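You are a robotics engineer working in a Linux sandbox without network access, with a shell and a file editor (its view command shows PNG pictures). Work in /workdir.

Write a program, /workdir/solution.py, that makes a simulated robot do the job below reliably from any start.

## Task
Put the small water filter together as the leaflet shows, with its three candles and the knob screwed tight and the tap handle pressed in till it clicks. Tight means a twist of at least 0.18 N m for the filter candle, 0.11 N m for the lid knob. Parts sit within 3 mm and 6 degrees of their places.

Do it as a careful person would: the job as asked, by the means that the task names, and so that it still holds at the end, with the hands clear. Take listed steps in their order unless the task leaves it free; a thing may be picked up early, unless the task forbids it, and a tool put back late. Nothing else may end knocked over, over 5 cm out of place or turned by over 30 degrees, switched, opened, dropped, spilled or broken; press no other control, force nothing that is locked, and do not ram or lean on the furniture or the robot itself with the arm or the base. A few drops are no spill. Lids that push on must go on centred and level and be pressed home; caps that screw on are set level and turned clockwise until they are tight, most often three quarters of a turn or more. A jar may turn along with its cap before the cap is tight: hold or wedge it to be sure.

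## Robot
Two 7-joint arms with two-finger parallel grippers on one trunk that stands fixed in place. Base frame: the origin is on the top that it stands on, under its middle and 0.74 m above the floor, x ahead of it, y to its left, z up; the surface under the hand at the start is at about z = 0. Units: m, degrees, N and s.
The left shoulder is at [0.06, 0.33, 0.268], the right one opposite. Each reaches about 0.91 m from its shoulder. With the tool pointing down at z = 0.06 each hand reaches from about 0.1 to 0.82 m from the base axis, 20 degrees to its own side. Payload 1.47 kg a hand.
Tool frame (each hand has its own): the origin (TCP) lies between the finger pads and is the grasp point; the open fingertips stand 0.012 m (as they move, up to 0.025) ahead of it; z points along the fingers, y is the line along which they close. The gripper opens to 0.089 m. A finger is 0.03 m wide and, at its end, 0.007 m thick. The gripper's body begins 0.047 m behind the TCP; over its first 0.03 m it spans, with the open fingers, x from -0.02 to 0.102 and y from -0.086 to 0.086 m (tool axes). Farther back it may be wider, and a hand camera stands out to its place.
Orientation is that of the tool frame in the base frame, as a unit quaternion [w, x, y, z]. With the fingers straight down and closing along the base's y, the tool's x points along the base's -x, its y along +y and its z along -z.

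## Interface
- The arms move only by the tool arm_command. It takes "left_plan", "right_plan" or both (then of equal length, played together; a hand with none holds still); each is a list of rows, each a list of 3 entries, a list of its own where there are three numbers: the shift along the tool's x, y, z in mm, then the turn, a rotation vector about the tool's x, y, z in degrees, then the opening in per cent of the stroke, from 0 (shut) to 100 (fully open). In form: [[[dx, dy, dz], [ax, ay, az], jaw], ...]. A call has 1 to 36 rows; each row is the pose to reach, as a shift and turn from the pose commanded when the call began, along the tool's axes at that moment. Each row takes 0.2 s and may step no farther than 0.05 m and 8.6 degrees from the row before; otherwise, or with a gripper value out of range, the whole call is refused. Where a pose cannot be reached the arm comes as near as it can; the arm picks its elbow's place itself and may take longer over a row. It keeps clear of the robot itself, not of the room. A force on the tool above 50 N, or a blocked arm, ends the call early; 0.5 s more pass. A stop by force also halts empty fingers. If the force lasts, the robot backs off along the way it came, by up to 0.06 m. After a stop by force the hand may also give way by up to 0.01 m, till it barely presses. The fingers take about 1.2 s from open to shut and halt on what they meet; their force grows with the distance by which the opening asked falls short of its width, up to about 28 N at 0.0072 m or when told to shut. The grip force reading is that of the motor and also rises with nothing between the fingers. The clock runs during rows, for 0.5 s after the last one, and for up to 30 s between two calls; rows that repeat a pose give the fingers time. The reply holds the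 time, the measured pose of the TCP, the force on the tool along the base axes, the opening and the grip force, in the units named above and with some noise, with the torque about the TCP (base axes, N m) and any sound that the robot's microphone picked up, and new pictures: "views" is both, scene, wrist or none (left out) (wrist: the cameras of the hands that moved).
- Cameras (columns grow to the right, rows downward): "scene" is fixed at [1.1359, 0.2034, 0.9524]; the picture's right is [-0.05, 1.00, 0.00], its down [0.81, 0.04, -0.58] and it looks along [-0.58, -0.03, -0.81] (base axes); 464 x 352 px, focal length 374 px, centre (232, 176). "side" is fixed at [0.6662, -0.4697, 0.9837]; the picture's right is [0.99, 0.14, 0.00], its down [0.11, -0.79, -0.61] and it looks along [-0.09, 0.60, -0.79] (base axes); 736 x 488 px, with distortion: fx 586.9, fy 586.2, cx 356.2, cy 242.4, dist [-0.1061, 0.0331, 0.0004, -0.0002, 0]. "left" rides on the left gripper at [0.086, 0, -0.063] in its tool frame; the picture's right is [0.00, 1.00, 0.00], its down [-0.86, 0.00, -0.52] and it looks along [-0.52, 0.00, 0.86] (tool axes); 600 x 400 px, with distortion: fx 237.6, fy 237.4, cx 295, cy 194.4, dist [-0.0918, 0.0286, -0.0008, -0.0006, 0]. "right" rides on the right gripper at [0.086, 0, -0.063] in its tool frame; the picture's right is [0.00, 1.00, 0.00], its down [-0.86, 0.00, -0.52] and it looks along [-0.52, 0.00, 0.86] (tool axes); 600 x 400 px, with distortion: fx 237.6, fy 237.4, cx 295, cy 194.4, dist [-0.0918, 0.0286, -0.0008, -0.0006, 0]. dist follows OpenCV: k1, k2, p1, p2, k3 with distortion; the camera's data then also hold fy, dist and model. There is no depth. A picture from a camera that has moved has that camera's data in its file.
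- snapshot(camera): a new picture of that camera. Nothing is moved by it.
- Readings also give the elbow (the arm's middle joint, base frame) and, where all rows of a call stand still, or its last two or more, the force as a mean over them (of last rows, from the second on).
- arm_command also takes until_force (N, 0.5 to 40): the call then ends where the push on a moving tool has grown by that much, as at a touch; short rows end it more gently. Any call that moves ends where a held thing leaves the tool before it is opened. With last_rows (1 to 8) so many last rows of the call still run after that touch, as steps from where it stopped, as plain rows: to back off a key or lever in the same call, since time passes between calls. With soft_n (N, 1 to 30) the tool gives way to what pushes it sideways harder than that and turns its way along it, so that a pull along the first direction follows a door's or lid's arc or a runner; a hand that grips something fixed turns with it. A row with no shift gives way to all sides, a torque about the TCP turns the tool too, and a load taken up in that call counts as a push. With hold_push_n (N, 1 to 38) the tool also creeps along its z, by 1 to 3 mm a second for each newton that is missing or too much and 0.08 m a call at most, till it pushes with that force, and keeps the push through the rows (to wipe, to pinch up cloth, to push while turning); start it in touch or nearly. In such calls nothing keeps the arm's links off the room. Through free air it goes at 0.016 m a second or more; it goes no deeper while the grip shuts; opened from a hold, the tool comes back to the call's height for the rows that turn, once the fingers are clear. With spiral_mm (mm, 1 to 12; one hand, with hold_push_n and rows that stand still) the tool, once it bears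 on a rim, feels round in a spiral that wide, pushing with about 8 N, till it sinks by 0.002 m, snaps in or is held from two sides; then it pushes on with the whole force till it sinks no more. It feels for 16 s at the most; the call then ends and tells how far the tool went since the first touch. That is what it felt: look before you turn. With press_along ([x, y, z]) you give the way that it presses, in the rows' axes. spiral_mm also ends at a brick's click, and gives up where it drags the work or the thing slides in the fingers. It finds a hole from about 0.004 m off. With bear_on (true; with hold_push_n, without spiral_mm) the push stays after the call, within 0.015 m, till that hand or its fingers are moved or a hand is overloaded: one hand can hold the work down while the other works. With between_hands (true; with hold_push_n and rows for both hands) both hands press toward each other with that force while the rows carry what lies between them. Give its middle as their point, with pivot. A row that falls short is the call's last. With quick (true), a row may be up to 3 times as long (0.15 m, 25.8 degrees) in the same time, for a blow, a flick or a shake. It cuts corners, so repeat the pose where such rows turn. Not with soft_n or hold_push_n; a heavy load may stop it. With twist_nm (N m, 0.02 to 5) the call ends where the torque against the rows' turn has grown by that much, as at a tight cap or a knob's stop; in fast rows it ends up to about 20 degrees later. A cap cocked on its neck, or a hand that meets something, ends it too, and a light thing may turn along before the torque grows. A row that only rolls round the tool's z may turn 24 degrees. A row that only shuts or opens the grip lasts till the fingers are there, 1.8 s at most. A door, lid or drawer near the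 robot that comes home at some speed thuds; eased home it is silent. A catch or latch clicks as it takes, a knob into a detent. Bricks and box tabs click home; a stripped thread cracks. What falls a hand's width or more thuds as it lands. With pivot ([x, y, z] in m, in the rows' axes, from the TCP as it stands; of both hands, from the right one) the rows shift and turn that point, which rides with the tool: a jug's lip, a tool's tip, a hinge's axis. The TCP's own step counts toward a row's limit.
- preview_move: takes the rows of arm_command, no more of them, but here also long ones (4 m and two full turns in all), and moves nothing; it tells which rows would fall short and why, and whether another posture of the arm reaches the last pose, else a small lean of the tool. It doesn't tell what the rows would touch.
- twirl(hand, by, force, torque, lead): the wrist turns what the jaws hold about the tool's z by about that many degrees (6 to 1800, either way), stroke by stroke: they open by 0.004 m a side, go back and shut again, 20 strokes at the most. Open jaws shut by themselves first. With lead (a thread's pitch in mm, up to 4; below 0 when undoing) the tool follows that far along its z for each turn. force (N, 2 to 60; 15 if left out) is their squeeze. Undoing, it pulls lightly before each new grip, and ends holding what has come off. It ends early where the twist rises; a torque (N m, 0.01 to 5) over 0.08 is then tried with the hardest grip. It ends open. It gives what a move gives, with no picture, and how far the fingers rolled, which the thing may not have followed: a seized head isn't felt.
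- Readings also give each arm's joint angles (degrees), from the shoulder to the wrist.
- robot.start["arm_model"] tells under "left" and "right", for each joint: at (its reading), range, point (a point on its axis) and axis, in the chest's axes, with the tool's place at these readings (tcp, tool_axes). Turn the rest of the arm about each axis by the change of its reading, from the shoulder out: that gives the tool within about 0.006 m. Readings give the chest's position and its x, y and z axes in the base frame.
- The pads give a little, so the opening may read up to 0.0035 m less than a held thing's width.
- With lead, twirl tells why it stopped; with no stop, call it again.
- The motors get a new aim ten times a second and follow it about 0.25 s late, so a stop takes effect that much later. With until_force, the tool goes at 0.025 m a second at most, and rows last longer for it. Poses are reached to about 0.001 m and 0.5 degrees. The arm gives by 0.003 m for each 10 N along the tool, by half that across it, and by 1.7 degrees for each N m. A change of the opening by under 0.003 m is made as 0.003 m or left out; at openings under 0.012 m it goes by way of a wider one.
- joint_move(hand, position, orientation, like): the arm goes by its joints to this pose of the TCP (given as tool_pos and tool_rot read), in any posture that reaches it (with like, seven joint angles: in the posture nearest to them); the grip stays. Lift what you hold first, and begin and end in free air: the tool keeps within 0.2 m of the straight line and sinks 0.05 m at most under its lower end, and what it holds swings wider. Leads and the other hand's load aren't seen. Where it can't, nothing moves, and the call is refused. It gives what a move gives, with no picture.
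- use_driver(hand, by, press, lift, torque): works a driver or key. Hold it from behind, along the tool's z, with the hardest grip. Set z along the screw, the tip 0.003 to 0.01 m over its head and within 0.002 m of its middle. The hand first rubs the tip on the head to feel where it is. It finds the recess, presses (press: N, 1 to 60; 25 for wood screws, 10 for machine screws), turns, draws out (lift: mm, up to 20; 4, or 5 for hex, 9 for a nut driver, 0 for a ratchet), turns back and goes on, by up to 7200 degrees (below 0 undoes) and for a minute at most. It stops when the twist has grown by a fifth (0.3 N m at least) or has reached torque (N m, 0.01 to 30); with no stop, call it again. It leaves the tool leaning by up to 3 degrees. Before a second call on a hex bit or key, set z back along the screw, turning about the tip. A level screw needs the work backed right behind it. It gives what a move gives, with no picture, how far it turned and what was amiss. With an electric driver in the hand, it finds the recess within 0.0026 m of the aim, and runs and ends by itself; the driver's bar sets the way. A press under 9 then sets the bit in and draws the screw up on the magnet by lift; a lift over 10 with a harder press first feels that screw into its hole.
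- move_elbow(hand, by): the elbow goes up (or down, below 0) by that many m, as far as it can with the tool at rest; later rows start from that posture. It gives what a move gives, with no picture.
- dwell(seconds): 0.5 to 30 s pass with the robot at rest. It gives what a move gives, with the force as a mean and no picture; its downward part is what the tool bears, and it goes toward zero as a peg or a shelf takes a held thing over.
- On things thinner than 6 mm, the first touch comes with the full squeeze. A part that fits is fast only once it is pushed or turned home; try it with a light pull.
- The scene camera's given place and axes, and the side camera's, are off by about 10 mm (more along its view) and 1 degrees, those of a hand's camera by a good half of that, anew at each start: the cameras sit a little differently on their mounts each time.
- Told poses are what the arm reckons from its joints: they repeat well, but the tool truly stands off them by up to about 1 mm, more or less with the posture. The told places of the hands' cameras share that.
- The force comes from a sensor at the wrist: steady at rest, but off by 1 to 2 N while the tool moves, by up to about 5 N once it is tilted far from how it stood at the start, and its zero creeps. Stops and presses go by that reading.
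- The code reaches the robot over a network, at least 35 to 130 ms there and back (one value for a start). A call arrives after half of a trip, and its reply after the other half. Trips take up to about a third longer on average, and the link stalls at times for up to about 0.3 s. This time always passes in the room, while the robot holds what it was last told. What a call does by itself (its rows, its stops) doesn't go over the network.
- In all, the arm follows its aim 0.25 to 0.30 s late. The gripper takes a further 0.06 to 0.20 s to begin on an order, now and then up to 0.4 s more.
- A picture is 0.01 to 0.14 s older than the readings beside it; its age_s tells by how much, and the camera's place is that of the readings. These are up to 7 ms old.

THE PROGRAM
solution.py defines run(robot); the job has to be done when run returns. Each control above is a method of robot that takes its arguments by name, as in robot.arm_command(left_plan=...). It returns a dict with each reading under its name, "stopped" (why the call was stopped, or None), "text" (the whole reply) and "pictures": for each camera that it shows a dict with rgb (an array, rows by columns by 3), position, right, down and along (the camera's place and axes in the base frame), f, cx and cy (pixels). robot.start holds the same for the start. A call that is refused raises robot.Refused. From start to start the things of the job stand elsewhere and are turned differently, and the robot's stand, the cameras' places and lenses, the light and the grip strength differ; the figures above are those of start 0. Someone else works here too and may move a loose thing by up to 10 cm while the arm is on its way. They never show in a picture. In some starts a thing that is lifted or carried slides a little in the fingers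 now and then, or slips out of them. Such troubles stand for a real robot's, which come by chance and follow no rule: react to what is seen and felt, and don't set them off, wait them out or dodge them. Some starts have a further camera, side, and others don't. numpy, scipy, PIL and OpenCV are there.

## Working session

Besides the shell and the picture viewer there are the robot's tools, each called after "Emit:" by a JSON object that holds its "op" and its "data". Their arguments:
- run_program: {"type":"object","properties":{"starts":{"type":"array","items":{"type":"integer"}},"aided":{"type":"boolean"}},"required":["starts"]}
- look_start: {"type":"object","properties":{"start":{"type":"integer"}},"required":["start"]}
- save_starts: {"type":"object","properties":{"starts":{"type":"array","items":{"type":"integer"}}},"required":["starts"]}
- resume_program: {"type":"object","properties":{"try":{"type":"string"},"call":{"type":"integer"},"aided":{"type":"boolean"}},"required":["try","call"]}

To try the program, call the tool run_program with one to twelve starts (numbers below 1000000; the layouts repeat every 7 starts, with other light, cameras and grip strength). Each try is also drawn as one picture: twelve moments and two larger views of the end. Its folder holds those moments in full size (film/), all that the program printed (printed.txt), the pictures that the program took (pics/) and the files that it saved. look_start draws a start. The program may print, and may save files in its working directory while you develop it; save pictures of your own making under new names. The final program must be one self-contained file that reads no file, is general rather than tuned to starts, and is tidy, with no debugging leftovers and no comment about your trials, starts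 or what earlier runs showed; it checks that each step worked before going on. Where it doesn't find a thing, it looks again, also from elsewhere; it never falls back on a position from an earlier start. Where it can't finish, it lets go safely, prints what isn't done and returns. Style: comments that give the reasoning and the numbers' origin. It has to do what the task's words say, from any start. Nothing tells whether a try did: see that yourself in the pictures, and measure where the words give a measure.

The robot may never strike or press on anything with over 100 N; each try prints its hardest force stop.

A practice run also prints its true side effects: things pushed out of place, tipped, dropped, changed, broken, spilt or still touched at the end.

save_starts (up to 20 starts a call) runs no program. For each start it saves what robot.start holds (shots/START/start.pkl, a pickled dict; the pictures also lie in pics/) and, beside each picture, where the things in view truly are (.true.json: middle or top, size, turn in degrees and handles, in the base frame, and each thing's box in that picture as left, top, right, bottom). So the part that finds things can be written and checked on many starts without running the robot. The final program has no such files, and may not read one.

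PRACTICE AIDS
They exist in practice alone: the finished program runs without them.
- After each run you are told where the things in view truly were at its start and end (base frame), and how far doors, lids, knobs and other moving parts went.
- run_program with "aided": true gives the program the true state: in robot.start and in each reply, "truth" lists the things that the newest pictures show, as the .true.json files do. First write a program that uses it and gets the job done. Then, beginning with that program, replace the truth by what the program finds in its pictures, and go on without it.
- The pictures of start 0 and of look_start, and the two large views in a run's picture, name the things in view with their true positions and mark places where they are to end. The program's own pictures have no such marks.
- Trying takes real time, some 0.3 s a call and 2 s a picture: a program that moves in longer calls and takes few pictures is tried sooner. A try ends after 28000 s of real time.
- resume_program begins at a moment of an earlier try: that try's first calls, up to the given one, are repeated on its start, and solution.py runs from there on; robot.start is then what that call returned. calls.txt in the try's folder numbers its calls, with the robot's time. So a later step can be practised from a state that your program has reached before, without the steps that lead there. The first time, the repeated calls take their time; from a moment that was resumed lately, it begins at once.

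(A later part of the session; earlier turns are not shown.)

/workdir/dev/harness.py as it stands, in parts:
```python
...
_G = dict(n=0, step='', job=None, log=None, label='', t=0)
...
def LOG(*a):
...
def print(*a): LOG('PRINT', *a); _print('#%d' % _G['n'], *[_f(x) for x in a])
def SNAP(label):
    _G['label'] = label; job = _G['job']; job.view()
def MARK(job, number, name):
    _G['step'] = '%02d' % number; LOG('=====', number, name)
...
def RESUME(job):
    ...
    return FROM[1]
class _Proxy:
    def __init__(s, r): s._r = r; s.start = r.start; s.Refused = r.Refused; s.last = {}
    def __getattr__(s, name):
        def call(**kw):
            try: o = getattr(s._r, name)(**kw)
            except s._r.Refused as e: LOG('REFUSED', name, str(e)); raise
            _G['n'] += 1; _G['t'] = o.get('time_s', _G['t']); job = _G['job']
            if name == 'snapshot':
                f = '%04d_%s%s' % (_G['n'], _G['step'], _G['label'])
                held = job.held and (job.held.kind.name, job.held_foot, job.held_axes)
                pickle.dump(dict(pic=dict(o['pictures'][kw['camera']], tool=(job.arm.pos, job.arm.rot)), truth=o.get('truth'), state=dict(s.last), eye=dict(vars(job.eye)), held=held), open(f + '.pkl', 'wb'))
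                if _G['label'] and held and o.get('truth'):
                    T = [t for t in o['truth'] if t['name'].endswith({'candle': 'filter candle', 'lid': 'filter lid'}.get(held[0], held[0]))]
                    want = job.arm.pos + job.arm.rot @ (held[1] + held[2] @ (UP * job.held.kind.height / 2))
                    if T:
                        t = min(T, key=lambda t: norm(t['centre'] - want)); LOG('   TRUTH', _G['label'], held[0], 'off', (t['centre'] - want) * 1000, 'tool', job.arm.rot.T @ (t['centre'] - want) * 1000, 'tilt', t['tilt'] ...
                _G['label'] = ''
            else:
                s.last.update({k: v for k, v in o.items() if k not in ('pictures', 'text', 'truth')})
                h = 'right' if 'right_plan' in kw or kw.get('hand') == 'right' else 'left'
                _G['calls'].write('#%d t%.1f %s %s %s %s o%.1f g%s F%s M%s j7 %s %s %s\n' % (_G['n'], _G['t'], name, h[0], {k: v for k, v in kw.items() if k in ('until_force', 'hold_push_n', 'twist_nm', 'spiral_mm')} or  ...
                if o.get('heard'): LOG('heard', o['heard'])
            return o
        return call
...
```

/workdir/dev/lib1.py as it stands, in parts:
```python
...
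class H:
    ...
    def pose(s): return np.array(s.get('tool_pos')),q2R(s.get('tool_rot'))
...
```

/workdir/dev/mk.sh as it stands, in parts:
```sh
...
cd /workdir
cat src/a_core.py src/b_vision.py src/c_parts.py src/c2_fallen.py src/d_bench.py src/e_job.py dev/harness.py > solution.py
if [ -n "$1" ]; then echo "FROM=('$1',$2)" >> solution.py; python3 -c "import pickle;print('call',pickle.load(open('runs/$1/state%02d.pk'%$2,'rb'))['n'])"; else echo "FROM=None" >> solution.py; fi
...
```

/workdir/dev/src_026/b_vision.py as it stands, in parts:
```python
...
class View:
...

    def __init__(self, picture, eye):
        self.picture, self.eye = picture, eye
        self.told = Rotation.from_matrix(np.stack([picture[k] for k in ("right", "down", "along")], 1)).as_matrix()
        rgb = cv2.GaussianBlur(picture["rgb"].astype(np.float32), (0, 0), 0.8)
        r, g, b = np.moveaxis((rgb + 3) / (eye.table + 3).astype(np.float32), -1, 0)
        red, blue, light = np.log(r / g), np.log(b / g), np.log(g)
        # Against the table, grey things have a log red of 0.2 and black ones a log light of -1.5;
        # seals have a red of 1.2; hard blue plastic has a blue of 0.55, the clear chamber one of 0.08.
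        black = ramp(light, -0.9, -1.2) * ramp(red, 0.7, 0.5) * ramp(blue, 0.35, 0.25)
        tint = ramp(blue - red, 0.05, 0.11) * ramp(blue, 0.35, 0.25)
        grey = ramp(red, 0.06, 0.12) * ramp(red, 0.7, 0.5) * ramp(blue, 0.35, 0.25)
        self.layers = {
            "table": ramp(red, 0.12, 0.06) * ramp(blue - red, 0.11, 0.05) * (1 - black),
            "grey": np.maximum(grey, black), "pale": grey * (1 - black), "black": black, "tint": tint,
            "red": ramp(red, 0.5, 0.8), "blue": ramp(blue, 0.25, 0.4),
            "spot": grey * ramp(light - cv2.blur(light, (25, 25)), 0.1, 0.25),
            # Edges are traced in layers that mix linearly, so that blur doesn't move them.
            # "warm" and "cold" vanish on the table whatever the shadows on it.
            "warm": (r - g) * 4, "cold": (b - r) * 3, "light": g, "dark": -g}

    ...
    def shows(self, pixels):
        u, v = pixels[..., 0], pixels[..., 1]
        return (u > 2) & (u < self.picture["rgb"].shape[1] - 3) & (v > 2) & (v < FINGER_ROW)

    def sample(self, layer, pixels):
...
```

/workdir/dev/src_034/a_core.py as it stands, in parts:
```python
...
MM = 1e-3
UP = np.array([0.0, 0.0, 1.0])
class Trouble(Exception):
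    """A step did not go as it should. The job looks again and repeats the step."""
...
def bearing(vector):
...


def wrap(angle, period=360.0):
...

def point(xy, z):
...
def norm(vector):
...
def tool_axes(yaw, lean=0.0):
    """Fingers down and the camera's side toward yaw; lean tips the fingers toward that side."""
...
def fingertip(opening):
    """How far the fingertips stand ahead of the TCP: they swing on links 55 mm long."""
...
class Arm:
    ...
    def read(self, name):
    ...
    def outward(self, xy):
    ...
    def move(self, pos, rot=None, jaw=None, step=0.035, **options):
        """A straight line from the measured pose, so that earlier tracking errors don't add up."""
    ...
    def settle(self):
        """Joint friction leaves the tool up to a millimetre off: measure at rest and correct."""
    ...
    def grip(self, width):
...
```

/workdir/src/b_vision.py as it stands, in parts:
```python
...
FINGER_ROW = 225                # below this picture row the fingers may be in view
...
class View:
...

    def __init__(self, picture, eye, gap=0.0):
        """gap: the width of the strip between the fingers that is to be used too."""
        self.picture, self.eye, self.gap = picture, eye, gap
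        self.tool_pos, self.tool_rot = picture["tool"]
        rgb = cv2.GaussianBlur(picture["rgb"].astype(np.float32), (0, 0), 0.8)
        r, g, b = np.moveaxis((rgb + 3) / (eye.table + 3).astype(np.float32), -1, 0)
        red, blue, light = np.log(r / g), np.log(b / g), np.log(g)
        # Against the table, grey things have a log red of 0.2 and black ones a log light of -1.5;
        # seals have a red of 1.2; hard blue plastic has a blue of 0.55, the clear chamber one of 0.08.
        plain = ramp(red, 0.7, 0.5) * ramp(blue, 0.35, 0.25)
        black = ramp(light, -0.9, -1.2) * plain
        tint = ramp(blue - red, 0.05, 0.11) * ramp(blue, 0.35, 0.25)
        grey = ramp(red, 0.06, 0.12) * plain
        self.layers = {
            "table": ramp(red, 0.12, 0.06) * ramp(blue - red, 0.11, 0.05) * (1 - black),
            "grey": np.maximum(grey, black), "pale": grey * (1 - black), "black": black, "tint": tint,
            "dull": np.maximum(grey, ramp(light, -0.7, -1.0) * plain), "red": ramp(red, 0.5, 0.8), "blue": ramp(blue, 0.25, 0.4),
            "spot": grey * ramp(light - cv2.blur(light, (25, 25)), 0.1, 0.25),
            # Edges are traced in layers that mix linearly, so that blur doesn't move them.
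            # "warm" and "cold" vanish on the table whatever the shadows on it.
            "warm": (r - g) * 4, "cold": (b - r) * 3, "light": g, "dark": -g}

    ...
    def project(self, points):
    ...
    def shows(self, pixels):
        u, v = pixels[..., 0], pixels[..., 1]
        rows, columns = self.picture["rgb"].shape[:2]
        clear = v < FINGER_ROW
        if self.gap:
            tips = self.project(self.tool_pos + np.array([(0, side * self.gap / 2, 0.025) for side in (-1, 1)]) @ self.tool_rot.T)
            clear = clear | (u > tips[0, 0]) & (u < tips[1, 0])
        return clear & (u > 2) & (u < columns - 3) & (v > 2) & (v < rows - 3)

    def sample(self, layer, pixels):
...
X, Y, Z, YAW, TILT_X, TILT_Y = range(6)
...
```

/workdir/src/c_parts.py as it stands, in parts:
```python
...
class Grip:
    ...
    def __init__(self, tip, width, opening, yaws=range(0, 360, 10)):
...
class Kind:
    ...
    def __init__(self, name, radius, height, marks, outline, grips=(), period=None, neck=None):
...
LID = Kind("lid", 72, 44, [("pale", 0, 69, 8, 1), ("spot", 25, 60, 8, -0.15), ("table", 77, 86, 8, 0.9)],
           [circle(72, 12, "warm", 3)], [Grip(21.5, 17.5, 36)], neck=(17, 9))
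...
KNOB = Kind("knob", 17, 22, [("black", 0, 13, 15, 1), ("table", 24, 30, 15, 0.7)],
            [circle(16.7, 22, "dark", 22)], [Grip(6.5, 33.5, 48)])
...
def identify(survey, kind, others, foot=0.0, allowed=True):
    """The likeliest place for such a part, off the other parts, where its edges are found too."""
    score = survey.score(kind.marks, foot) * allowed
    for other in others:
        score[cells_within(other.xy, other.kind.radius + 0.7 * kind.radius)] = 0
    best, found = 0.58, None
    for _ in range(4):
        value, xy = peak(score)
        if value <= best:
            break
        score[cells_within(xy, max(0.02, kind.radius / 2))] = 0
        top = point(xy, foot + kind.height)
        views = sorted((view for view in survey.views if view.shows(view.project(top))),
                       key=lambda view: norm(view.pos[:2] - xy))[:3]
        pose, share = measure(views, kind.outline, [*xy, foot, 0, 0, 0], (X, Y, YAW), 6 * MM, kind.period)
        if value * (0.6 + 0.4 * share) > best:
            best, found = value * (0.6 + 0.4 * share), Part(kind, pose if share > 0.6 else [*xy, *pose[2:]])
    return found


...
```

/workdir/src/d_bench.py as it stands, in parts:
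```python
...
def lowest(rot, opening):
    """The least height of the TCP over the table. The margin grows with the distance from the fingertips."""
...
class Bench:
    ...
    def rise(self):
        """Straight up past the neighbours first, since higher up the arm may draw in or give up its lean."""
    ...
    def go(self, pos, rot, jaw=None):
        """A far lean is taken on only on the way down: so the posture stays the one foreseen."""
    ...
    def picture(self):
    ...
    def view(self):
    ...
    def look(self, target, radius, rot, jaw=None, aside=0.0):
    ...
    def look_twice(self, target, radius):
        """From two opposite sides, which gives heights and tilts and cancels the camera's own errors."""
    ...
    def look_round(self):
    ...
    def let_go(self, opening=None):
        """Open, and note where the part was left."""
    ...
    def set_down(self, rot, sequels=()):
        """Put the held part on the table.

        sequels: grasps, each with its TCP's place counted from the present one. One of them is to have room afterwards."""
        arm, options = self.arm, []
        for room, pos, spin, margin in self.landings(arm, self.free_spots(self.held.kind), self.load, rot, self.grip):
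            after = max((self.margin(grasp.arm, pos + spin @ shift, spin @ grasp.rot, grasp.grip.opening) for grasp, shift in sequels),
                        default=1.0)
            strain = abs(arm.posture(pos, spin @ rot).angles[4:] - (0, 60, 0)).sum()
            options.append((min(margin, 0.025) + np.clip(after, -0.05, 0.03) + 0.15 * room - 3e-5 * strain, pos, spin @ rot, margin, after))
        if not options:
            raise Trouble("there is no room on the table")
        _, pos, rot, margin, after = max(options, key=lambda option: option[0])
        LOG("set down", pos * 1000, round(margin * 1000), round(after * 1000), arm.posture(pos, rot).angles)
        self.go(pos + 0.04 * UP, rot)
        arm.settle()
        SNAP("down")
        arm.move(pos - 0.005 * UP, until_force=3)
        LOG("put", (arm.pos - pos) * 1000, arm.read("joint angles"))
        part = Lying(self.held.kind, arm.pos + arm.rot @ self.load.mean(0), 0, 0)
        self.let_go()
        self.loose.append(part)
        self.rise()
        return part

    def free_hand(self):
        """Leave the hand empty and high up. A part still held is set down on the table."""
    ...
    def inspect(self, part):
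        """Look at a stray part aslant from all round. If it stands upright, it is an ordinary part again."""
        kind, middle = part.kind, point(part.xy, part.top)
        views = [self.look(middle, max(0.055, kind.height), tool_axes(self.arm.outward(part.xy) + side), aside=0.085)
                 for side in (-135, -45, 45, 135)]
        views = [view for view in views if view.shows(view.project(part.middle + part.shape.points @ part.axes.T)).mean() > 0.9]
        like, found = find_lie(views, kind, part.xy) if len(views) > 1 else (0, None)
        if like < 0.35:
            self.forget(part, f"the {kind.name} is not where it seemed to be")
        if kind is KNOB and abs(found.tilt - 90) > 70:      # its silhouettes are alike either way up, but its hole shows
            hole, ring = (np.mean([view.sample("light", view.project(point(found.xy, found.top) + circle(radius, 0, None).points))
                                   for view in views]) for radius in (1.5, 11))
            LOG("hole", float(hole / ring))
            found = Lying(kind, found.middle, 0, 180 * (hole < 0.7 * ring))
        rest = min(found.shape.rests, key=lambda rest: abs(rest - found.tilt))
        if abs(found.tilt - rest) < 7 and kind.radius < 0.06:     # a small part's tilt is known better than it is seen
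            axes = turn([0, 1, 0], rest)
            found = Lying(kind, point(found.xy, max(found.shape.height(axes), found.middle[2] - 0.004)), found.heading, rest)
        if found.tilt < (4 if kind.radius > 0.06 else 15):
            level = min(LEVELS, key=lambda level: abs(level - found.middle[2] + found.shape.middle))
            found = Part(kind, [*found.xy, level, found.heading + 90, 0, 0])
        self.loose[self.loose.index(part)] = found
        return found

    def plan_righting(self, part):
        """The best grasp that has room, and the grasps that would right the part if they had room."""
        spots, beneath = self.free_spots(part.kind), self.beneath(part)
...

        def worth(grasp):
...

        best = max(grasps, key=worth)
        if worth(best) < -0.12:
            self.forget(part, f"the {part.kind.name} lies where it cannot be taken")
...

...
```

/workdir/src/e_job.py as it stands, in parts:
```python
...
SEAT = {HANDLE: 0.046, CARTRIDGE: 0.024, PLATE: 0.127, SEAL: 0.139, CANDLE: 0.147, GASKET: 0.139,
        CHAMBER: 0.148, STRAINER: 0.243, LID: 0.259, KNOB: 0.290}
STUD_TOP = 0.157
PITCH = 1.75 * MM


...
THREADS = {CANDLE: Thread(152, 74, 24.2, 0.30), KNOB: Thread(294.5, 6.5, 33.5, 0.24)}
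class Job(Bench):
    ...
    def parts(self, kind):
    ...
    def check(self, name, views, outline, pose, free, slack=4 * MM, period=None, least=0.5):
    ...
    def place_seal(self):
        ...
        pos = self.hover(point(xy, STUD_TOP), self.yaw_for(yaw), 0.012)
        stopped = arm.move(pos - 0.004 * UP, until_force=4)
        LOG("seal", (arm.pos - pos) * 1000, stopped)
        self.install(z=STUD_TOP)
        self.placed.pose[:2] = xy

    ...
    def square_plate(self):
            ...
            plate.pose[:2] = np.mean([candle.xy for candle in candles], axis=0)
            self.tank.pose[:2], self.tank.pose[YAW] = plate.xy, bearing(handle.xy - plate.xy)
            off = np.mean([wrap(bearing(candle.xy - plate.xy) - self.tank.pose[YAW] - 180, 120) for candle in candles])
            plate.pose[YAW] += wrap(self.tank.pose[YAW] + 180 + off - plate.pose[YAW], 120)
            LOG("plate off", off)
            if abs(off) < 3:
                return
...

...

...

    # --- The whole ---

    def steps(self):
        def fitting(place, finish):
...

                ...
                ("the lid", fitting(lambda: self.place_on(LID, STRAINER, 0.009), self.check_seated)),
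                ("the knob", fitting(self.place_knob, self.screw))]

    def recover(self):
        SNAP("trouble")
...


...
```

```bash
cd /workdir; python3 - <<'E'
def sub(f,old,new):
    s=open(f).read(); assert s.count(old)==1,(f,old,s.count(old)); open(f,'w').write(s.replace(old,new))
B,J,C='src/d_bench.py','src/e_job.py','src/c_parts.py'
sub(B,'''        kind, middle = part.kind, point(part.xy, part.top)
        views = [self.look(middle, max(0.055, kind.height), tool_axes(self.arm.outward(part.xy) + side), aside=0.085)
                 for side in (-135, -45, 45, 135)]
        views = [view for view in views if view.shows(view.project(part.middle + part.shape.points @ part.axes.T)).mean() > 0.9]
''','''        kind, middle = part.kind, point(part.xy, part.top)
        radius = max(0.055, kind.height, kind.radius + 0.03)
        views = [self.look(middle, radius, tool_axes(self.arm.outward(part.xy) + side), aside=0.085) for side in (-135, -45, 45, 135)]
        views = [view for view in views if view.shows(view.project(part.middle + part.shape.points @ part.axes.T)).mean() > 0.8]
''')
sub(J,'''        for _ in range(4):
            views = self.look_twice(point(plate.xy, candles[0].top), 0.05)''','''        for tolerance in (2, 2.5, 3, 4):
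            views = self.look_twice(point(plate.xy, candles[0].top), 0.05)''')
sub(J,'''            self.tank.pose[:2], self.tank.pose[YAW] = plate.xy, bearing(handle.xy - plate.xy)
''','''            play = self.tank.xy - plate.xy      # beyond 1.3 mm the tank has gone along with the plate
            self.tank.pose[:2] = plate.xy + play * 1.3 * MM / max(norm(play), 1.3 * MM)
            self.tank.pose[YAW] = bearing(handle.xy - self.tank.xy)
''')
sub(J,'if abs(off) < 3:','if abs(off) < tolerance:')
sub(J,'LOG("plate off", off)','LOG("plate off", off, play * 1000)')
sub(J,'''    # --- The whole ---
''','''    def true_up(self):
        """Each joint has a millimetre of play, and turning the knob takes it all up to one side.

        The jaws close on the knob over the tank's axis, which draws the lid back there."""
        arm, (lid,), thread = self.arm, self.parts(LID), THREADS[KNOB]
        pos = point(self.tank.xy, SEAT[KNOB] + thread.tip + fingertip(thread.width))
        for tolerance in (1.2, 1.5, 2, 2.5):
            views = self.look_twice(point(lid.xy, lid.top), LID.radius)
            lid.pose = self.check("lid", views, LID.outline, lid.pose, (X, Y))
            off = lid.xy - self.tank.xy
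            LOG("lid off", off * 1000)
            if norm(off) < tolerance * MM:
                return
            yaw = arm.outward(pos) + wrap(bearing(off) + 90 - arm.outward(pos), 180)
            self.go(pos + 0.022 * UP, tool_axes(yaw), thread.width + 0.018)
            arm.settle()
            if arm.move(pos, until_force=4):
                raise Trouble("the fingers met the knob's top")
            arm.settle()
            arm.grip(0.0)
            arm.grip(thread.width + 0.018)
        raise Trouble("the lid does not come over the tank's axis")

    # --- The whole ---
''')
sub(J,'''                ("the knob", fitting(self.place_knob, self.screw))]''','''                ("the knob", fitting(self.place_knob, self.screw)),
                ("the truing of the stack", self.true_up)]''')
E
grep -n "===== 15\|===== 10" runs/034_start2[123]/log.txt; tail -3 runs/034_start22/log.txt | cut -c1-120
```

```text
runs/034_start21/log.txt:153:#605 t817 ===== 10 the plate's turn
runs/034_start21/log.txt:188:#751 t993 ===== 15 the knob
runs/034_start22/log.txt:151:#605 t856 ===== 10 the plate's turn
runs/034_start22/log.txt:186:#749 t1043 ===== 15 the knob
runs/034_start23/log.txt:154:#613 t838 ===== 10 the plate's turn
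runs/034_start23/log.txt:189:#756 t1015 ===== 15 the knob
#827 t1154 tighten 24.81 [ 0.5 -0.7 22.8] [ 0.03 -0.04  0.38]
#829 t1157 tight 1080
#832 t1162 top 0.6249
```

```bash
cd /workdir; grep "plate off" runs/0{28,31,34,36}*/log.txt | awk '{print substr($1,6,11),$NF}' | tr '\n' ';'; echo; grep -h "tight \| top " runs/036*/log.txt | awk '{printf "%s %s; ",$3,$4}'; echo; grep -h -B1 " tight " runs/036*/log.txt | grep tighten | sed 's/.*\[//; s/\]//' | awk '{printf "%s ",$3}'; echo; sed -n '/===== 8/,/===== 9/p' runs/036_start17/log.txt | tail -22 | cut -c1-130
```

```text
028_start1/ 135;028_start1/ 67;028_start1/ -3.645;028_start1/ -1.757;028_start6/ 135;028_start6/ 72;028_start6/ -0.7842;028_start7/ 135;028_start7/ 55;028_start7/ -2.626;031_start14 135;031_start14 55;031_start14 -2.566;031_start17 134;031_start17 59;031_start17 3.372;031_start17 0.449;031_start18 135;031_start18 53;031_start18 -5.206;031_start18 -0.3964;034_start20 135;034_start20 72;034_start20 -1.837;034_start21 135;034_start21 55;034_start21 0.2167;034_start22 135;034_start22 67;034_start22 -0.09228;034_start23 135;034_start23 52;034_start23 -0.3291;034_start26 135;034_start26 70;036_start17 134;036_start17 59;036_start17 -3.848;036_start17 -0.1213;036_start18 135;036_start18 53;036_start18 -3.421;036_start18 -0.5562;036_start20 135;036_start21 135;036_start21 55;036_start21 -4.929;036_start21 -1.981;036_start22 135;036_start22 67;036_start22 1.615;036_start23 135;036_start23 132;036_start23 52;036_start26 135;036_start26 133;036_start26 133;036_start26 130;036_start26 130;036_start26 69;036_start26 0.5977;
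tight 1088; top 0.4249; tight 1085; top 0.4249; tight 1084; top 0.4249; tight 1082; top 0.8249; tight 1084; top -0.1751; tight 1085; top -0.3751; tight 1090; top -0.2751; tight 1082; top -0.07513; tight 1084; top 0.1249; tight 1090; top 0.02487; tight 1084; top 0.3249; tight 1082; top 0.2249; tight 1083; top 0.3249; tight 1087; top 0.5249; tight 1084; top 0.5249; tight 1086; top 0.8249; tight 1083; top 0.2249; tight 1083; top -0.07513; tight 1083; top -0.1751; tight 1082; top 0.1249; 
0.28 0.4 0.39 0.41 0.38 0.39 0.36 0.41 0.34 0.36 0.38 0.38 0.34 0.33 0.4 0.35 0.4 0.34 0.38 0.35 
#556 t756    TRUTH over candle off [ 0.19  0.23 -0.2 ] tool [ 0.18 -0.23  0.2 ] tilt 1 yaw 138
#557 t758 gauged [0.55 0.   0.9 ]
#563 t764 touch stopped in row 1 (left hand): UF [ 0.2  -0.41 -0.8 ]
#565 t767 started [402.6 112.3 223.8] [-0.6 -1.1  4.4] [-0.01  0.06  0.03]
#571 t776 check candle 1 [0.62 0.28 0.  ] [17.4  0.   0. ]
#574 t781 regrip 60 0.024 [403.  112.4 250.3] [-1.3  0.   1.1] [-0.01 -0.01  0.  ]
#576 t786 stroke None [403.4 112.5 249.2] [-1.8  2.   9.2] [0.11 0.17 0.02]
#581 t793 regrip 300 0.024 [402.4 113.  249.2] [0.3 0.1 0.9] [-0.02  0.01 -0.01]
#583 t798 stroke None [402.3 112.1 248.1] [-0.2 -1.4 10. ] [-0.11  0.25  0.01]
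#588 t805 regrip 540.3 0.024 [403.7 112.3 248.5] [-1.1  0.2  0.9] [-0.03 -0.01 -0.02]
#590 t811 stroke None [403.5 112.8 247. ] [ 1.1  1.6 10. ] [0.12 0.24 0.02]
#595 t818 regrip 780.2 0.024 [402.9 112.5 247.5] [0.1 0.5 0.7] [-0.05  0.   -0.03]
#597 t822 stroke None [403.2 112.7 246.4] [-0.7  1.4 10.1] [-0.13  0.21  0.01]
#602 t830 regrip 1020 0.024 [403.3 112.9 246.1] [-0.8  0.1  0.8] [-0.07 -0.01  0.02]
#605 t839 stroke stopped in row 24 (left hand): the torque grew by the amount asked [403.  112.9 245.8] [-0.2  0.3  0.9] [-0.04 -0
#609 t842 tighten 48 [ 0.5 -0.5 23. ] [-0.02  0.25  0.1 ]
#610 t843 tighten 45.9 [-2.6 -0.1 24.1] [0.02 0.2  0.22]
#611 t844 tighten 44.41 [-2.8 -0.1 23.9] [-0.01  0.08  0.3 ]
#612 t845 tighten 42.3 [-2.6 -0.2 23.6] [0.02 0.06 0.4 ]
#614 t848 tight 1085
#617 t852 top 0.4249
#618 t853 ===== 9 candle 3
```

```bash
cd /workdir; for r in 036_start21 036_start17 036_start18 031_start18; do n=$(grep "plate off -[3-5]" runs/$r/log.txt | head -1 | cut -d' ' -f1 | tr -d '#'); awk -v n=$n '{k=substr($1,2)+0} k>n+3 && k<n+12' runs/$r/moves.txt | grep -B1 -A1 "o24" | sed 's/arm_command l //; s/  */ /g' | cut -c1-120; echo; done
```

```text
#793 t1105.1 {'until_force': 4} [453.9 114.1 246.2] o36.8 g0.2 F[0.1, 0.9, -0.1] M[-0.15, 0.04, -0.01] j7 -28.4 
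#794 t1106.5 [452.9 113.8 245.7] o24.4 g28.0 F[0.2, 1.8, -0.2] M[-0.15, 0.01, 0.01] j7 -28.3 
#795 t1108.1 [452.6 116.7 245.7] o24.4 g28.0 F[-0.3, 1.2, 0.2] M[-0.18, 0.02, -0.1] j7 -24.0 
#796 t1109.3 [452.5 116.7 245.7] o37.2 g0.0 F[0.0, 1.2, -0.2] M[-0.19, 0.03, 0.0] j7 -24.0 

#721 t1001.7 {'until_force': 4} [463.9 104.5 245.6] o36.7 g0.0 F[0.3, -0.2, 0.8] M[-0.01, 0.06, 0.0] j7 20.6 
#722 t1002.9 [464.1 104.9 245.3] o24.5 g28.0 F[-0.1, 0.5, 0.4] M[-0.02, 0.01, -0.01] j7 20.6 
#723 t1004.3 [463.6 107. 245. ] o24.5 g27.4 F[0.1, -0.1, 0.5] M[-0.01, 0.04, -0.08] j7 23.7 
#724 t1005.5 [463.6 107. 244.9] o37.5 g0.0 F[0.1, 0.2, 0.4] M[-0.03, 0.01, -0.01] j7 24.2 


#612 t885.5 {'until_force': 4} [457.6 92.9 246.1] o36.9 g0.0 F[-0.6, 0.1, -0.3] M[-0.03, -0.09, 0.02] j7 -12.3 
#613 t886.9 [457.7 92.9 246.3] o24.3 g28.0 F[-0.6, 0.2, -0.3] M[0.01, -0.07, 0.03] j7 -12.3 
#614 t888.8 [456.7 96.1 246.4] o23.9 g27.7 F[-0.2, -0.6, -0.3] M[0.07, -0.08, -0.03] j7 -7.7 
```

```bash
cd /workdir; cp -r src dev/src_036; python3 - <<'E'
def sub(f,old,new):
    s=open(f).read(); assert s.count(old)==1,(f,old,s.count(old)); open(f,'w').write(s.replace(old,new))
A,V,C,F,B,J=['src/%s.py'%n for n in ('a_core','b_vision','c_parts','c2_fallen','d_bench','e_job')]
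s=open(A).read()
open(A,'w').write('''"""Put the small water filter together as its leaflet shows.

The leaflet's order: tap handle, cartridge, candle plate, three seals, three candles, gasket,
upper chamber, strainer, lid, knob.

The left arm does the work, guided by its own hand camera, so that what it sees and what it touches
share the same errors. The right arm presses the tap handle in, and helps to stand a fallen part up.
Every step is checked by sight, feel or sound. After any trouble the hand is emptied, the table is
looked over anew and the step is repeated.
"""

'''+s)
sub(V,'''    def __init__(self, picture, eye, gap=0.0):
        """gap: the width of the strip between the fingers that is to be used too."""
        self.picture, self.eye, self.gap = picture, eye, gap
''','''    def __init__(self, picture, eye):
        self.picture, self.eye = picture, eye
''')
sub(V,'''        rows, columns = self.picture["rgb"].shape[:2]
        clear = v < FINGER_ROW
        if self.gap:
            tips = self.project(self.tool_pos + np.array([(0, side * self.gap / 2, 0.025) for side in (-1, 1)]) @ self.tool_rot.T)
            clear = clear | (u > tips[0, 0]) & (u < tips[1, 0])
        return clear & (u > 2) & (u < columns - 3) & (v > 2) & (v < rows - 3)
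''','''        return (u > 2) & (u < self.picture["rgb"].shape[1] - 3) & (v > 2) & (v < FINGER_ROW)
''')
sub(B,'''pos, spin @ rot, margin, after))''','''pos, spin @ rot))''')
sub(B,'''        _, pos, rot, margin, after = max(''','''        _, pos, rot = max(''')
sub(B,'''round(margin * 1000), round(after * 1000), ''','')
sub(B,'''        best = max(grasps, key=worth)
        if worth(best) < -0.12:''','''        best = max(grasps, key=worth, default=None)
        if best is None or worth(best) < -0.12:''')
sub(J,'''        stopped = arm.move(pos - 0.004 * UP, until_force=4)
        LOG("seal", (arm.pos - pos) * 1000, stopped)
''','''        arm.move(pos - 0.004 * UP, until_force=4)
        LOG("seal", (arm.pos - pos) * 1000)
''')
s=open(J).read()
s=s[:s.index('    def recover(self):')]+'''    def attempt(self, name, step):
        """Whether the step got done. Before it is repeated, the hand is emptied and everything is found anew."""
        for number in range(TRIES):
            try:
                if number:
                    SNAP("trouble")
                    self.free_hand()
                    if self.tank is not None:
                        self.look_round()
                step()
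                return True
            except (Trouble, self.robot.Refused) as trouble:
                print(f"{name}: {trouble}")
        return False

    def put_down_here(self):
        """The last resort for a part that finds no place: straight down until it is borne."""
        if self.held is not None:
            self.arm.move(point(self.arm.pos, lowest(self.arm.rot, self.grip.opening)), self.arm.rot, until_force=3)
            self.let_go()
        self.rise()

    def clear_hands(self):
        for way in (self.free_hand, self.put_down_here):
            try:
                return way()
            except (Trouble, self.robot.Refused) as trouble:
                print(f"clearing the hands: {trouble}")


def run(robot):
    job = Job(robot)
    steps = job.steps()
    for number, (name, step) in enumerate(steps):
        if not job.attempt(name, step):
            print("Not done:", ", ".join(name for name, _ in steps[number:]))
            break
    else:
        print("The filter is put together.")
    job.clear_hands()
    SNAP("end")
'''
open(J,'w').write(s)
sub(J,'''PITCH = 1.75 * MM
''','''PITCH = 1.75 * MM       # of both threads
TRIES = 8               # at each step
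''')
H='dev/harness.py'
sub(H,'''def SNAP(label):
''','''def SNAP(label):
    if 'truth' not in _G['job'].robot.start and label not in ('trouble', 'end'): return
''')
sub(H,'''class _Proxy:''','''_attempt = Job.attempt
def _marked(job, name, step):
    number = [n for n, _ in job.steps()].index(name)
    if number == 0: _G['first'] = RESUME(job)
    if number < _G['first']: return True
    MARK(job, number, name); return _attempt(job, name, step)
Job.attempt = _marked
class _Proxy:''')
E
cat > dev/final.sh <<'E'
#!/bin/bash
# the finished program: the sources without the development hooks
cd /workdir
cat src/a_core.py src/b_vision.py src/c_parts.py src/c2_fallen.py src/d_bench.py src/e_job.py | grep -v '^ *\(LOG\|SNAP\)(' > ${1:-solution.py}
python3 -m pyflakes ${1:-solution.py} 2>&1 | head; python3 -c "exec(open('${1:-solution.py}').read())"; wc -l ${1:-solution.py}
E
chmod +x dev/final.sh; dev/final.sh tmp/final.py; awk 'length>130{print FILENAME":"FNR": "length}' tmp/final.py; dev/mk.sh
```

```text
python3.13: No module named pyflakes
1856 tmp/final.py
tmp/final.py:173: 136
tmp/final.py:810: 136
tmp/final.py:1093: 133
tmp/final.py:1154: 136
tmp/final.py:1295: 135
tmp/final.py:1330: 134
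tmp/final.py:1356: 137
```

Emit:
{"op": "run_program", "data": {"starts": [100,101,102,103,104,105,106]}}

```text
start 100: the program ran to its end; ended at 1528 s after 1035 calls; force stops 0; side effects: none; picture: runs/037_start100/film.png
truly, at the start (base frame, m): small filter tank middle [0.418, 0.039, 0.068], turned 50.0 degrees; mineral cartridge middle [0.671, 0.512, 0.049], turned 157.0 degrees; candle plate middle [0.619, 0.286, 0.017], turned 135.0 degrees; candle seal middle [0.667, 0.045, 0.004], turned 41.0 degrees; candle seal middle [0.602, -0.013, 0.004], turned -25.0 degrees; candle seal middle [0.612, 0.095, 0.004], turned 125.0 degrees; large gasket middle [0.163, 0.091, 0.029], turned -18.0 degrees; upper chamber middle [0.274, -0.117, 0.058], turned -38.0 degrees; strainer middle [0.163, 0.091, 0.012], turned -18.0 degrees; small filter lid middle [0.748, 0.156, 0.022], turned -136.0 degrees; tap handle middle [0.492, 0.141, 0.018], turned -34.0 degrees; filter candle middle [0.756, 0.392, 0.043], turned 128.0 degrees; filter candle middle [0.606, 0.437, 0.043], turned 122.0 degrees; filter candle middle [0.466, 0.204, 0.043], turned -74.0 degrees; lid knob middle [0.562, 0.202, 0.011], turned -45.0 degrees; water filter leaflet middle [0.383, 0.479, 0.133], turned 51.0 degrees
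truly, at the end (base frame, m): small filter tank middle [0.376, 0.092, 0.068], turned 52.0 degrees; mineral cartridge middle [0.354, 0.11, 0.073], turned 101.0 degrees; candle plate middle [0.353, 0.11, 0.144], turned 50.0 degrees; candle seal middle [0.347, 0.075, 0.143], turned -30.0 degrees; candle seal middle [0.325, 0.134, 0.143], turned 112.0 degrees; candle seal middle [0.386, 0.123, 0.143], turned 164.0 degrees; large gasket middle [0.352, 0.11, 0.144], turned -44.0 degrees; upper chamber middle [0.353, 0.111, 0.206], turned 41.0 degrees; strainer middle [0.353, 0.11, 0.255], turned 67.0 degrees; small filter lid middle [0.354, 0.11, 0.281], turned -109.0 degrees; tap handle middle [0.447, 0.037, 0.064], turned -128.0 degrees; filter candle middle [0.325, 0.134, 0.19], turned 111.0 degrees; filter candle middle [0.347, 0.075, 0.19], turned 116.0 degrees; filter candle middle [0.387, 0.123, 0.19], turned -63.0 degrees; lid knob middle [0.354, 0.11, 0.301], turned -44.0 degrees
#77 the tap handle: the tap is not seen where it should be
#488 candle 2: stopped in row 5 (left hand): the held thing left the tool
#1032 The filter is put together.
end at 1035 1528.2 real 2350

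start 101: the program ran to its end; ended at 1382 s after 928 calls; force stops 0; side effects: none; picture: runs/037_start101/film.png
truly, at the start (base frame, m): small filter tank middle [0.457, 0.075, 0.068], turned 57.0 degrees; mineral cartridge middle [0.64, 0.508, 0.049], turned 141.0 degrees; candle plate middle [0.603, 0.306, 0.017], turned 134.0 degrees; candle seal middle [0.637, 0.03, 0.004], turned 25.0 degrees; candle seal middle [0.616, 0.149, 0.004], turned -45.0 degrees; candle seal middle [0.647, 0.111, 0.004], turned 134.0 degrees; large gasket middle [0.221, 0.029, 0.029], turned -25.0 degrees; upper chamber middle [0.386, -0.156, 0.058], turned -55.0 degrees; strainer middle [0.221, 0.029, 0.012], turned -25.0 degrees; small filter lid middle [0.736, 0.191, 0.022], turned -130.0 degrees; tap handle middle [0.561, 0.195, 0.018], turned -59.0 degrees; filter candle middle [0.57, 0.446, 0.043], turned 156.0 degrees; filter candle middle [0.721, 0.36, 0.043], turned 161.0 degrees; filter candle middle [0.431, 0.273, 0.043], turned -35.0 degrees; lid knob middle [0.508, 0.246, 0.011], turned -55.0 degrees; water filter leaflet middle [0.395, 0.513, 0.133], turned 50.0 degrees
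truly, at the end (base frame, m): small filter tank middle [0.457, 0.075, 0.068], turned 57.0 degrees; mineral cartridge middle [0.432, 0.09, 0.073], turned 93.0 degrees; candle plate middle [0.432, 0.092, 0.144], turned 55.0 degrees; candle seal middle [0.402, 0.113, 0.143], turned -123.0 degrees; candle seal middle [0.464, 0.107, 0.143], turned 14.0 degrees; candle seal middle [0.43, 0.056, 0.143], turned 31.0 degrees; large gasket middle [0.433, 0.093, 0.144], turned 21.0 degrees; upper chamber middle [0.432, 0.093, 0.206], turned 19.0 degrees; strainer middle [0.432, 0.092, 0.255], turned 59.0 degrees; small filter lid middle [0.433, 0.091, 0.281], turned -94.0 degrees; tap handle middle [0.532, 0.026, 0.064], turned -123.0 degrees; filter candle middle [0.403, 0.112, 0.19], turned 135.0 degrees; filter candle middle [0.429, 0.056, 0.19], turned 152.0 degrees; filter candle middle [0.465, 0.107, 0.19], turned -32.0 degrees; lid knob middle [0.433, 0.091, 0.301], turned -51.0 degrees
#332 seal 3: stopped in row 1 (left hand): the held thing left the tool
#750 the strainer: the strainer is not seen where it should be
#925 The filter is put together.
end at 928 1381.8 real 2187

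start 102: the program ran to its end; ended at 1164 s after 835 calls; force stops 0; side effects: none; picture: runs/037_start102/film.png
truly, at the start (base frame, m): small filter tank middle [0.446, 0.065, 0.068], turned 51.0 degrees; mineral cartridge middle [0.584, 0.518, 0.049], turned 130.0 degrees; candle plate middle [0.617, 0.307, 0.017], turned 135.0 degrees; candle seal middle [0.645, -0.01, 0.004], turned 67.0 degrees; candle seal middle [0.575, 0.116, 0.004], turned -38.0 degrees; candle seal middle [0.692, 0.061, 0.004], turned 134.0 degrees; large gasket middle [0.198, -0.004, 0.029], turned -25.0 degrees; upper chamber middle [0.371, -0.105, 0.058], turned -46.0 degrees; strainer middle [0.198, -0.004, 0.012], turned -25.0 degrees; small filter lid middle [0.755, 0.172, 0.022], turned -149.0 degrees; tap handle middle [0.524, 0.165, 0.018], turned -45.0 degrees; filter candle middle [0.719, 0.362, 0.043], turned 139.0 degrees; filter candle middle [0.646, 0.461, 0.043], turned 153.0 degrees; filter candle middle [0.485, 0.245, 0.043], turned -74.0 degrees; lid knob middle [0.562, 0.202, 0.011], turned -45.0 degrees; water filter leaflet middle [0.379, 0.543, 0.133], turned 46.0 degrees
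truly, at the end (base frame, m): small filter tank middle [0.446, 0.065, 0.068], turned 51.0 degrees; mineral cartridge middle [0.425, 0.083, 0.073], turned 67.0 degrees; candle plate middle [0.424, 0.084, 0.144], turned 52.0 degrees; candle seal middle [0.395, 0.107, 0.143], turned -149.0 degrees; candle seal middle [0.457, 0.098, 0.143], turned 42.0 degrees; candle seal middle [0.418, 0.048, 0.143], turned 58.0 degrees; large gasket middle [0.423, 0.084, 0.144], turned -11.0 degrees; upper chamber middle [0.424, 0.083, 0.206], turned 35.0 degrees; strainer middle [0.424, 0.083, 0.255], turned 58.0 degrees; small filter lid middle [0.424, 0.083, 0.281], turned -123.0 degrees; tap handle middle [0.515, 0.009, 0.064], turned -130.0 degrees; filter candle middle [0.395, 0.106, 0.19], turned 132.0 degrees; filter candle middle [0.419, 0.048, 0.19], turned 129.0 degrees; filter candle middle [0.457, 0.097, 0.19], turned -63.0 degrees; lid knob middle [0.424, 0.083, 0.301], turned -26.0 degrees
#832 The filter is put together.
end at 835 1164.2 real 1878

start 103: the program ran to its end; ended at 1189 s after 823 calls; force stops 0; side effects: none; picture: runs/037_start103/film.png
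truly, at the start (base frame, m): small filter tank middle [0.44, 0.051, 0.068], turned 68.0 degrees; mineral cartridge middle [0.644, 0.496, 0.049], turned 159.0 degrees; candle plate middle [0.619, 0.286, 0.017], turned 135.0 degrees; candle seal middle [0.614, 0.008, 0.004], turned 43.0 degrees; candle seal middle [0.598, 0.11, 0.004], turned -32.0 degrees; candle seal middle [0.647, -0.031, 0.004], turned 116.0 degrees; large gasket middle [0.137, 0.069, 0.029], turned -30.0 degrees; upper chamber middle [0.325, -0.125, 0.058], turned -49.0 degrees; strainer middle [0.137, 0.069, 0.012], turned -30.0 degrees; small filter lid middle [0.743, 0.141, 0.022], turned -135.0 degrees; tap handle middle [0.515, 0.169, 0.018], turned -58.0 degrees; filter candle middle [0.738, 0.442, 0.043], turned 130.0 degrees; filter candle middle [0.561, 0.418, 0.043], turned 160.0 degrees; filter candle middle [0.386, 0.255, 0.043], turned -78.0 degrees; lid knob middle [0.562, 0.202, 0.011], turned -45.0 degrees; water filter leaflet middle [0.402, 0.496, 0.133], turned 42.0 degrees
truly, at the end (base frame, m): small filter tank middle [0.44, 0.051, 0.068], turned 68.0 degrees; mineral cartridge middle [0.414, 0.062, 0.073], turned 122.0 degrees; candle plate middle [0.413, 0.063, 0.144], turned 70.0 degrees; candle seal middle [0.379, 0.075, 0.143], turned -92.0 degrees; candle seal middle [0.441, 0.085, 0.143], turned 39.0 degrees; candle seal middle [0.419, 0.028, 0.143], turned 64.0 degrees; large gasket middle [0.413, 0.064, 0.144], turned 39.0 degrees; upper chamber middle [0.413, 0.063, 0.206], turned 43.0 degrees; strainer middle [0.413, 0.062, 0.255], turned 77.0 degrees; small filter lid middle [0.414, 0.061, 0.281], turned -79.0 degrees; tap handle middle [0.523, 0.018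, 0.064], turned -112.0 degrees; filter candle middle [0.42, 0.027, 0.19], turned 108.0 degrees; filter candle middle [0.38, 0.075, 0.19], turned 138.0 degrees; filter candle middle [0.441, 0.086, 0.19], turned -75.0 degrees; lid knob middle [0.414, 0.061, 0.301], turned -40.0 degrees
#820 The filter is put together.
end at 823 1189.2 real 1966

start 104: the program ran to its end; ended at 1714 s after 1068 calls; force stops 0; side effects: none; picture: runs/037_start104/film.png
truly, at the start (base frame, m): small filter tank middle [0.396, 0.016, 0.068], turned 70.0 degrees; mineral cartridge middle [0.551, 0.414, 0.049], turned 148.0 degrees; candle plate middle [0.583, 0.251, 0.017], turned 135.0 degrees; candle seal middle [0.602, -0.034, 0.004], turned 20.0 degrees; candle seal middle [0.532, 0.097, 0.004], turned -82.0 degrees; candle seal middle [0.658, 0.006, 0.004], turned 130.0 degrees; large gasket middle [0.147, 0.087, 0.029], turned -43.0 degrees; upper chamber middle [0.235, -0.134, 0.058], turned -45.0 degrees; strainer middle [0.147, 0.087, 0.012], turned -43.0 degrees; small filter lid middle [0.696, 0.125, 0.022], turned -131.0 degrees; tap handle middle [0.475, 0.136, 0.018], turned -49.0 degrees; filter candle middle [0.688, 0.428, 0.043], turned 139.0 degrees; filter candle middle [0.632, 0.362, 0.043], turned 127.0 degrees; filter candle middle [0.449, 0.208, 0.043], turned -35.0 degrees; lid knob middle [0.527, 0.166, 0.011], turned -45.0 degrees; water filter leaflet middle [0.371, 0.51, 0.133], turned 57.0 degrees
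truly, at the end (base frame, m): small filter tank middle [0.396, 0.015, 0.068], turned 69.0 degrees; mineral cartridge middle [0.369, 0.025, 0.073], turned 120.0 degrees; candle plate middle [0.368, 0.026, 0.144], turned 68.0 degrees; candle seal middle [0.334, 0.04, 0.143], turned -164.0 degrees; candle seal middle [0.396, 0.049, 0.143], turned 8.0 degrees; candle seal middle [0.372, -0.009, 0.143], turned 75.0 degrees; large gasket middle [0.369, 0.04, 0.192], turned 42.0 degrees; upper chamber middle [0.235, -0.134, 0.058], turned -45.0 degrees; strainer middle [0.148, 0.087, 0.012], turned -42.0 degrees; small filter lid middle [0.696, 0.125, 0.022], turned -131.0 degrees; tap handle middle [0.479, -0.016, 0.064], turned -111.0 degrees; filter candle middle [0.373, -0.009, 0.19], turned 109.0 degrees; filter candle middle [0.335, 0.04, 0.19], turned 99.0 degrees; filter candle middle [0.396, 0.049, 0.19], turned -35.0 degrees; lid knob middle [0.527, 0.166, 0.011], turned -45.0 degrees
#92 the tap handle: stopped in row 7 (left hand): the held thing left the tool
#762 the gasket: stopped in row 4 (left hand): the held thing left the tool
#805 the gasket: no gasket is in sight
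#849 the gasket: no gasket is in sight
#892 the gasket: no gasket is in sight
#935 the gasket: no gasket is in sight
#978 the gasket: no gasket is in sight
#1021 the gasket: no gasket is in sight
#1064 the gasket: no gasket is in sight
#1064 Not done: the gasket, the chamber, the strainer, the lid, the knob, the truing of the stack
end at 1068 1713.6 real 2325

start 105: the program ran to its end; ended at 1592 s after 1091 calls; force stops 0; side effects: none; picture: runs/037_start105/film.png
truly, at the start (base frame, m): small filter tank middle [0.443, 0.085, 0.068], turned 53.0 degrees; mineral cartridge middle [0.588, 0.43, 0.049], turned 140.0 degrees; candle plate middle [0.619, 0.286, 0.017], turned 135.0 degrees; candle seal middle [0.594, -0.023, 0.004], turned 19.0 degrees; candle seal middle [0.598, 0.112, 0.004], turned -60.0 degrees; candle seal middle [0.654, 0.0, 0.004], turned 139.0 degrees; large gasket middle [0.177, 0.011, 0.029], turned -53.0 degrees; upper chamber middle [0.35, -0.079, 0.058], turned -53.0 degrees; strainer middle [0.177, 0.011, 0.012], turned -53.0 degrees; small filter lid middle [0.756, 0.162, 0.022], turned -137.0 degrees; tap handle middle [0.514, 0.242, 0.018], turned -60.0 degrees; filter candle middle [0.633, 0.504, 0.043], turned 162.0 degrees; filter candle middle [0.686, 0.452, 0.043], turned 159.0 degrees; filter candle middle [0.45, 0.276, 0.043], turned -55.0 degrees; lid knob middle [0.562, 0.202, 0.011], turned -45.0 degrees; water filter leaflet middle [0.4, 0.522, 0.133], turned 55.0 degrees
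truly, at the end (base frame, m): small filter tank middle [0.412, 0.172, 0.068], turned 53.0 degrees; mineral cartridge middle [0.389, 0.189, 0.073], turned 95.0 degrees; candle plate middle [0.388, 0.19, 0.144], turned 51.0 degrees; candle seal middle [0.36, 0.213, 0.143], turned 164.0 degrees; candle seal middle [0.422, 0.203, 0.143], turned 17.0 degrees; candle seal middle [0.382, 0.154, 0.143], turned 65.0 degrees; large gasket middle [0.388, 0.191, 0.144], turned -27.0 degrees; upper chamber middle [0.387, 0.191, 0.206], turned 19.0 degrees; strainer middle [0.387, 0.191, 0.255], turned 42.0 degrees; small filter lid middle [0.388, 0.19, 0.281], turned -103.0 degrees; tap handle middle [0.483, 0.118, 0.064], turned -127.0 degrees; filter candle middle [0.382, 0.154, 0.19], turned 150.0 degrees; filter candle middle [0.36, 0.213, 0.19], turned 167.0 degrees; filter candle middle [0.422, 0.203, 0.19], turned -104.0 degrees; lid knob middle [0.562, 0.202, 0.011], turned -45.0 degrees
#72 the tap handle: the tank is not seen where it should be
#787 the knob: stopped in row 1 (left hand): the arm was blocked (hand on something outside)
#831 the knob: stopped in row 1 (left hand): the arm was blocked (hand on something outside)
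#873 the knob: stopped in row 1 (left hand): the arm was blocked (hand on something outside)
#917 the knob: stopped in row 1 (left hand): the arm was blocked (hand on something outside)
#959 the knob: stopped in row 1 (left hand): the arm was blocked (hand on something outside)
#1001 the knob: stopped in row 1 (left hand): the arm was blocked (hand on something outside)
#1045 the knob: stopped in row 1 (left hand): the arm was blocked (hand on something outside)
#1087 the knob: stopped in row 1 (left hand): the arm was blocked (hand on something outside)
#1087 Not done: the knob, the truing of the stack
end at 1091 1592.0 real 2151

start 106: the program ran to its end; ended at 1292 s after 919 calls; force stops 0; side effects: none; picture: runs/037_start106/film.png
truly, at the start (base frame, m): small filter tank middle [0.424, 0.05, 0.068], turned 65.0 degrees; mineral cartridge middle [0.633, 0.467, 0.049], turned 148.0 degrees; candle plate middle [0.619, 0.286, 0.017], turned 135.0 degrees; candle seal middle [0.648, -0.002, 0.004], turned 18.0 degrees; candle seal middle [0.583, 0.133, 0.004], turned -44.0 degrees; candle seal middle [0.604, 0.065, 0.004], turned 164.0 degrees; large gasket middle [0.137, 0.055, 0.029], turned -43.0 degrees; upper chamber middle [0.296, -0.12, 0.058], turned -11.0 degrees; strainer middle [0.137, 0.055, 0.012], turned -43.0 degrees; small filter lid middle [0.729, 0.157, 0.022], turned -135.0 degrees; tap handle middle [0.508, 0.162, 0.018], turned -30.0 degrees; filter candle middle [0.759, 0.415, 0.043], turned 119.0 degrees; filter candle middle [0.712, 0.356, 0.043], turned 112.0 degrees; filter candle middle [0.455, 0.23, 0.043], turned -42.0 degrees; lid knob middle [0.562, 0.202, 0.011], turned -45.0 degrees; water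 filter leaflet middle [0.405, 0.482, 0.133], turned 46.0 degrees
truly, at the end (base frame, m): small filter tank middle [0.424, 0.051, 0.068], turned 65.0 degrees; mineral cartridge middle [0.399, 0.062, 0.073], turned 107.0 degrees; candle plate middle [0.397, 0.062, 0.144], turned 65.0 degrees; candle seal middle [0.4, 0.027, 0.143], turned -33.0 degrees; candle seal middle [0.426, 0.083, 0.143], turned 0.0 degrees; candle seal middle [0.364, 0.078, 0.143], turned -9.0 degrees; large gasket middle [0.397, 0.062, 0.144], turned 27.0 degrees; upper chamber middle [0.397, 0.061, 0.206], turned 94.0 degrees; strainer middle [0.397, 0.062, 0.255], turned 70.0 degrees; small filter lid middle [0.397, 0.063, 0.281], turned -89.0 degrees; tap handle middle [0.505, 0.013, 0.064], turned -115.0 degrees; filter candle middle [0.4, 0.026, 0.19], turned 94.0 degrees; filter candle middle [0.364, 0.077, 0.19], turned 95.0 degrees; filter candle middle [0.426, 0.083, 0.19], turned -39.0 degrees; lid knob middle [0.397, 0.063, 0.301], turned -47.0 degrees
#143 the cartridge: the fingers did not close on the cartridge as they should
#916 The filter is put together.
end at 919 1291.9 real 2043
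```

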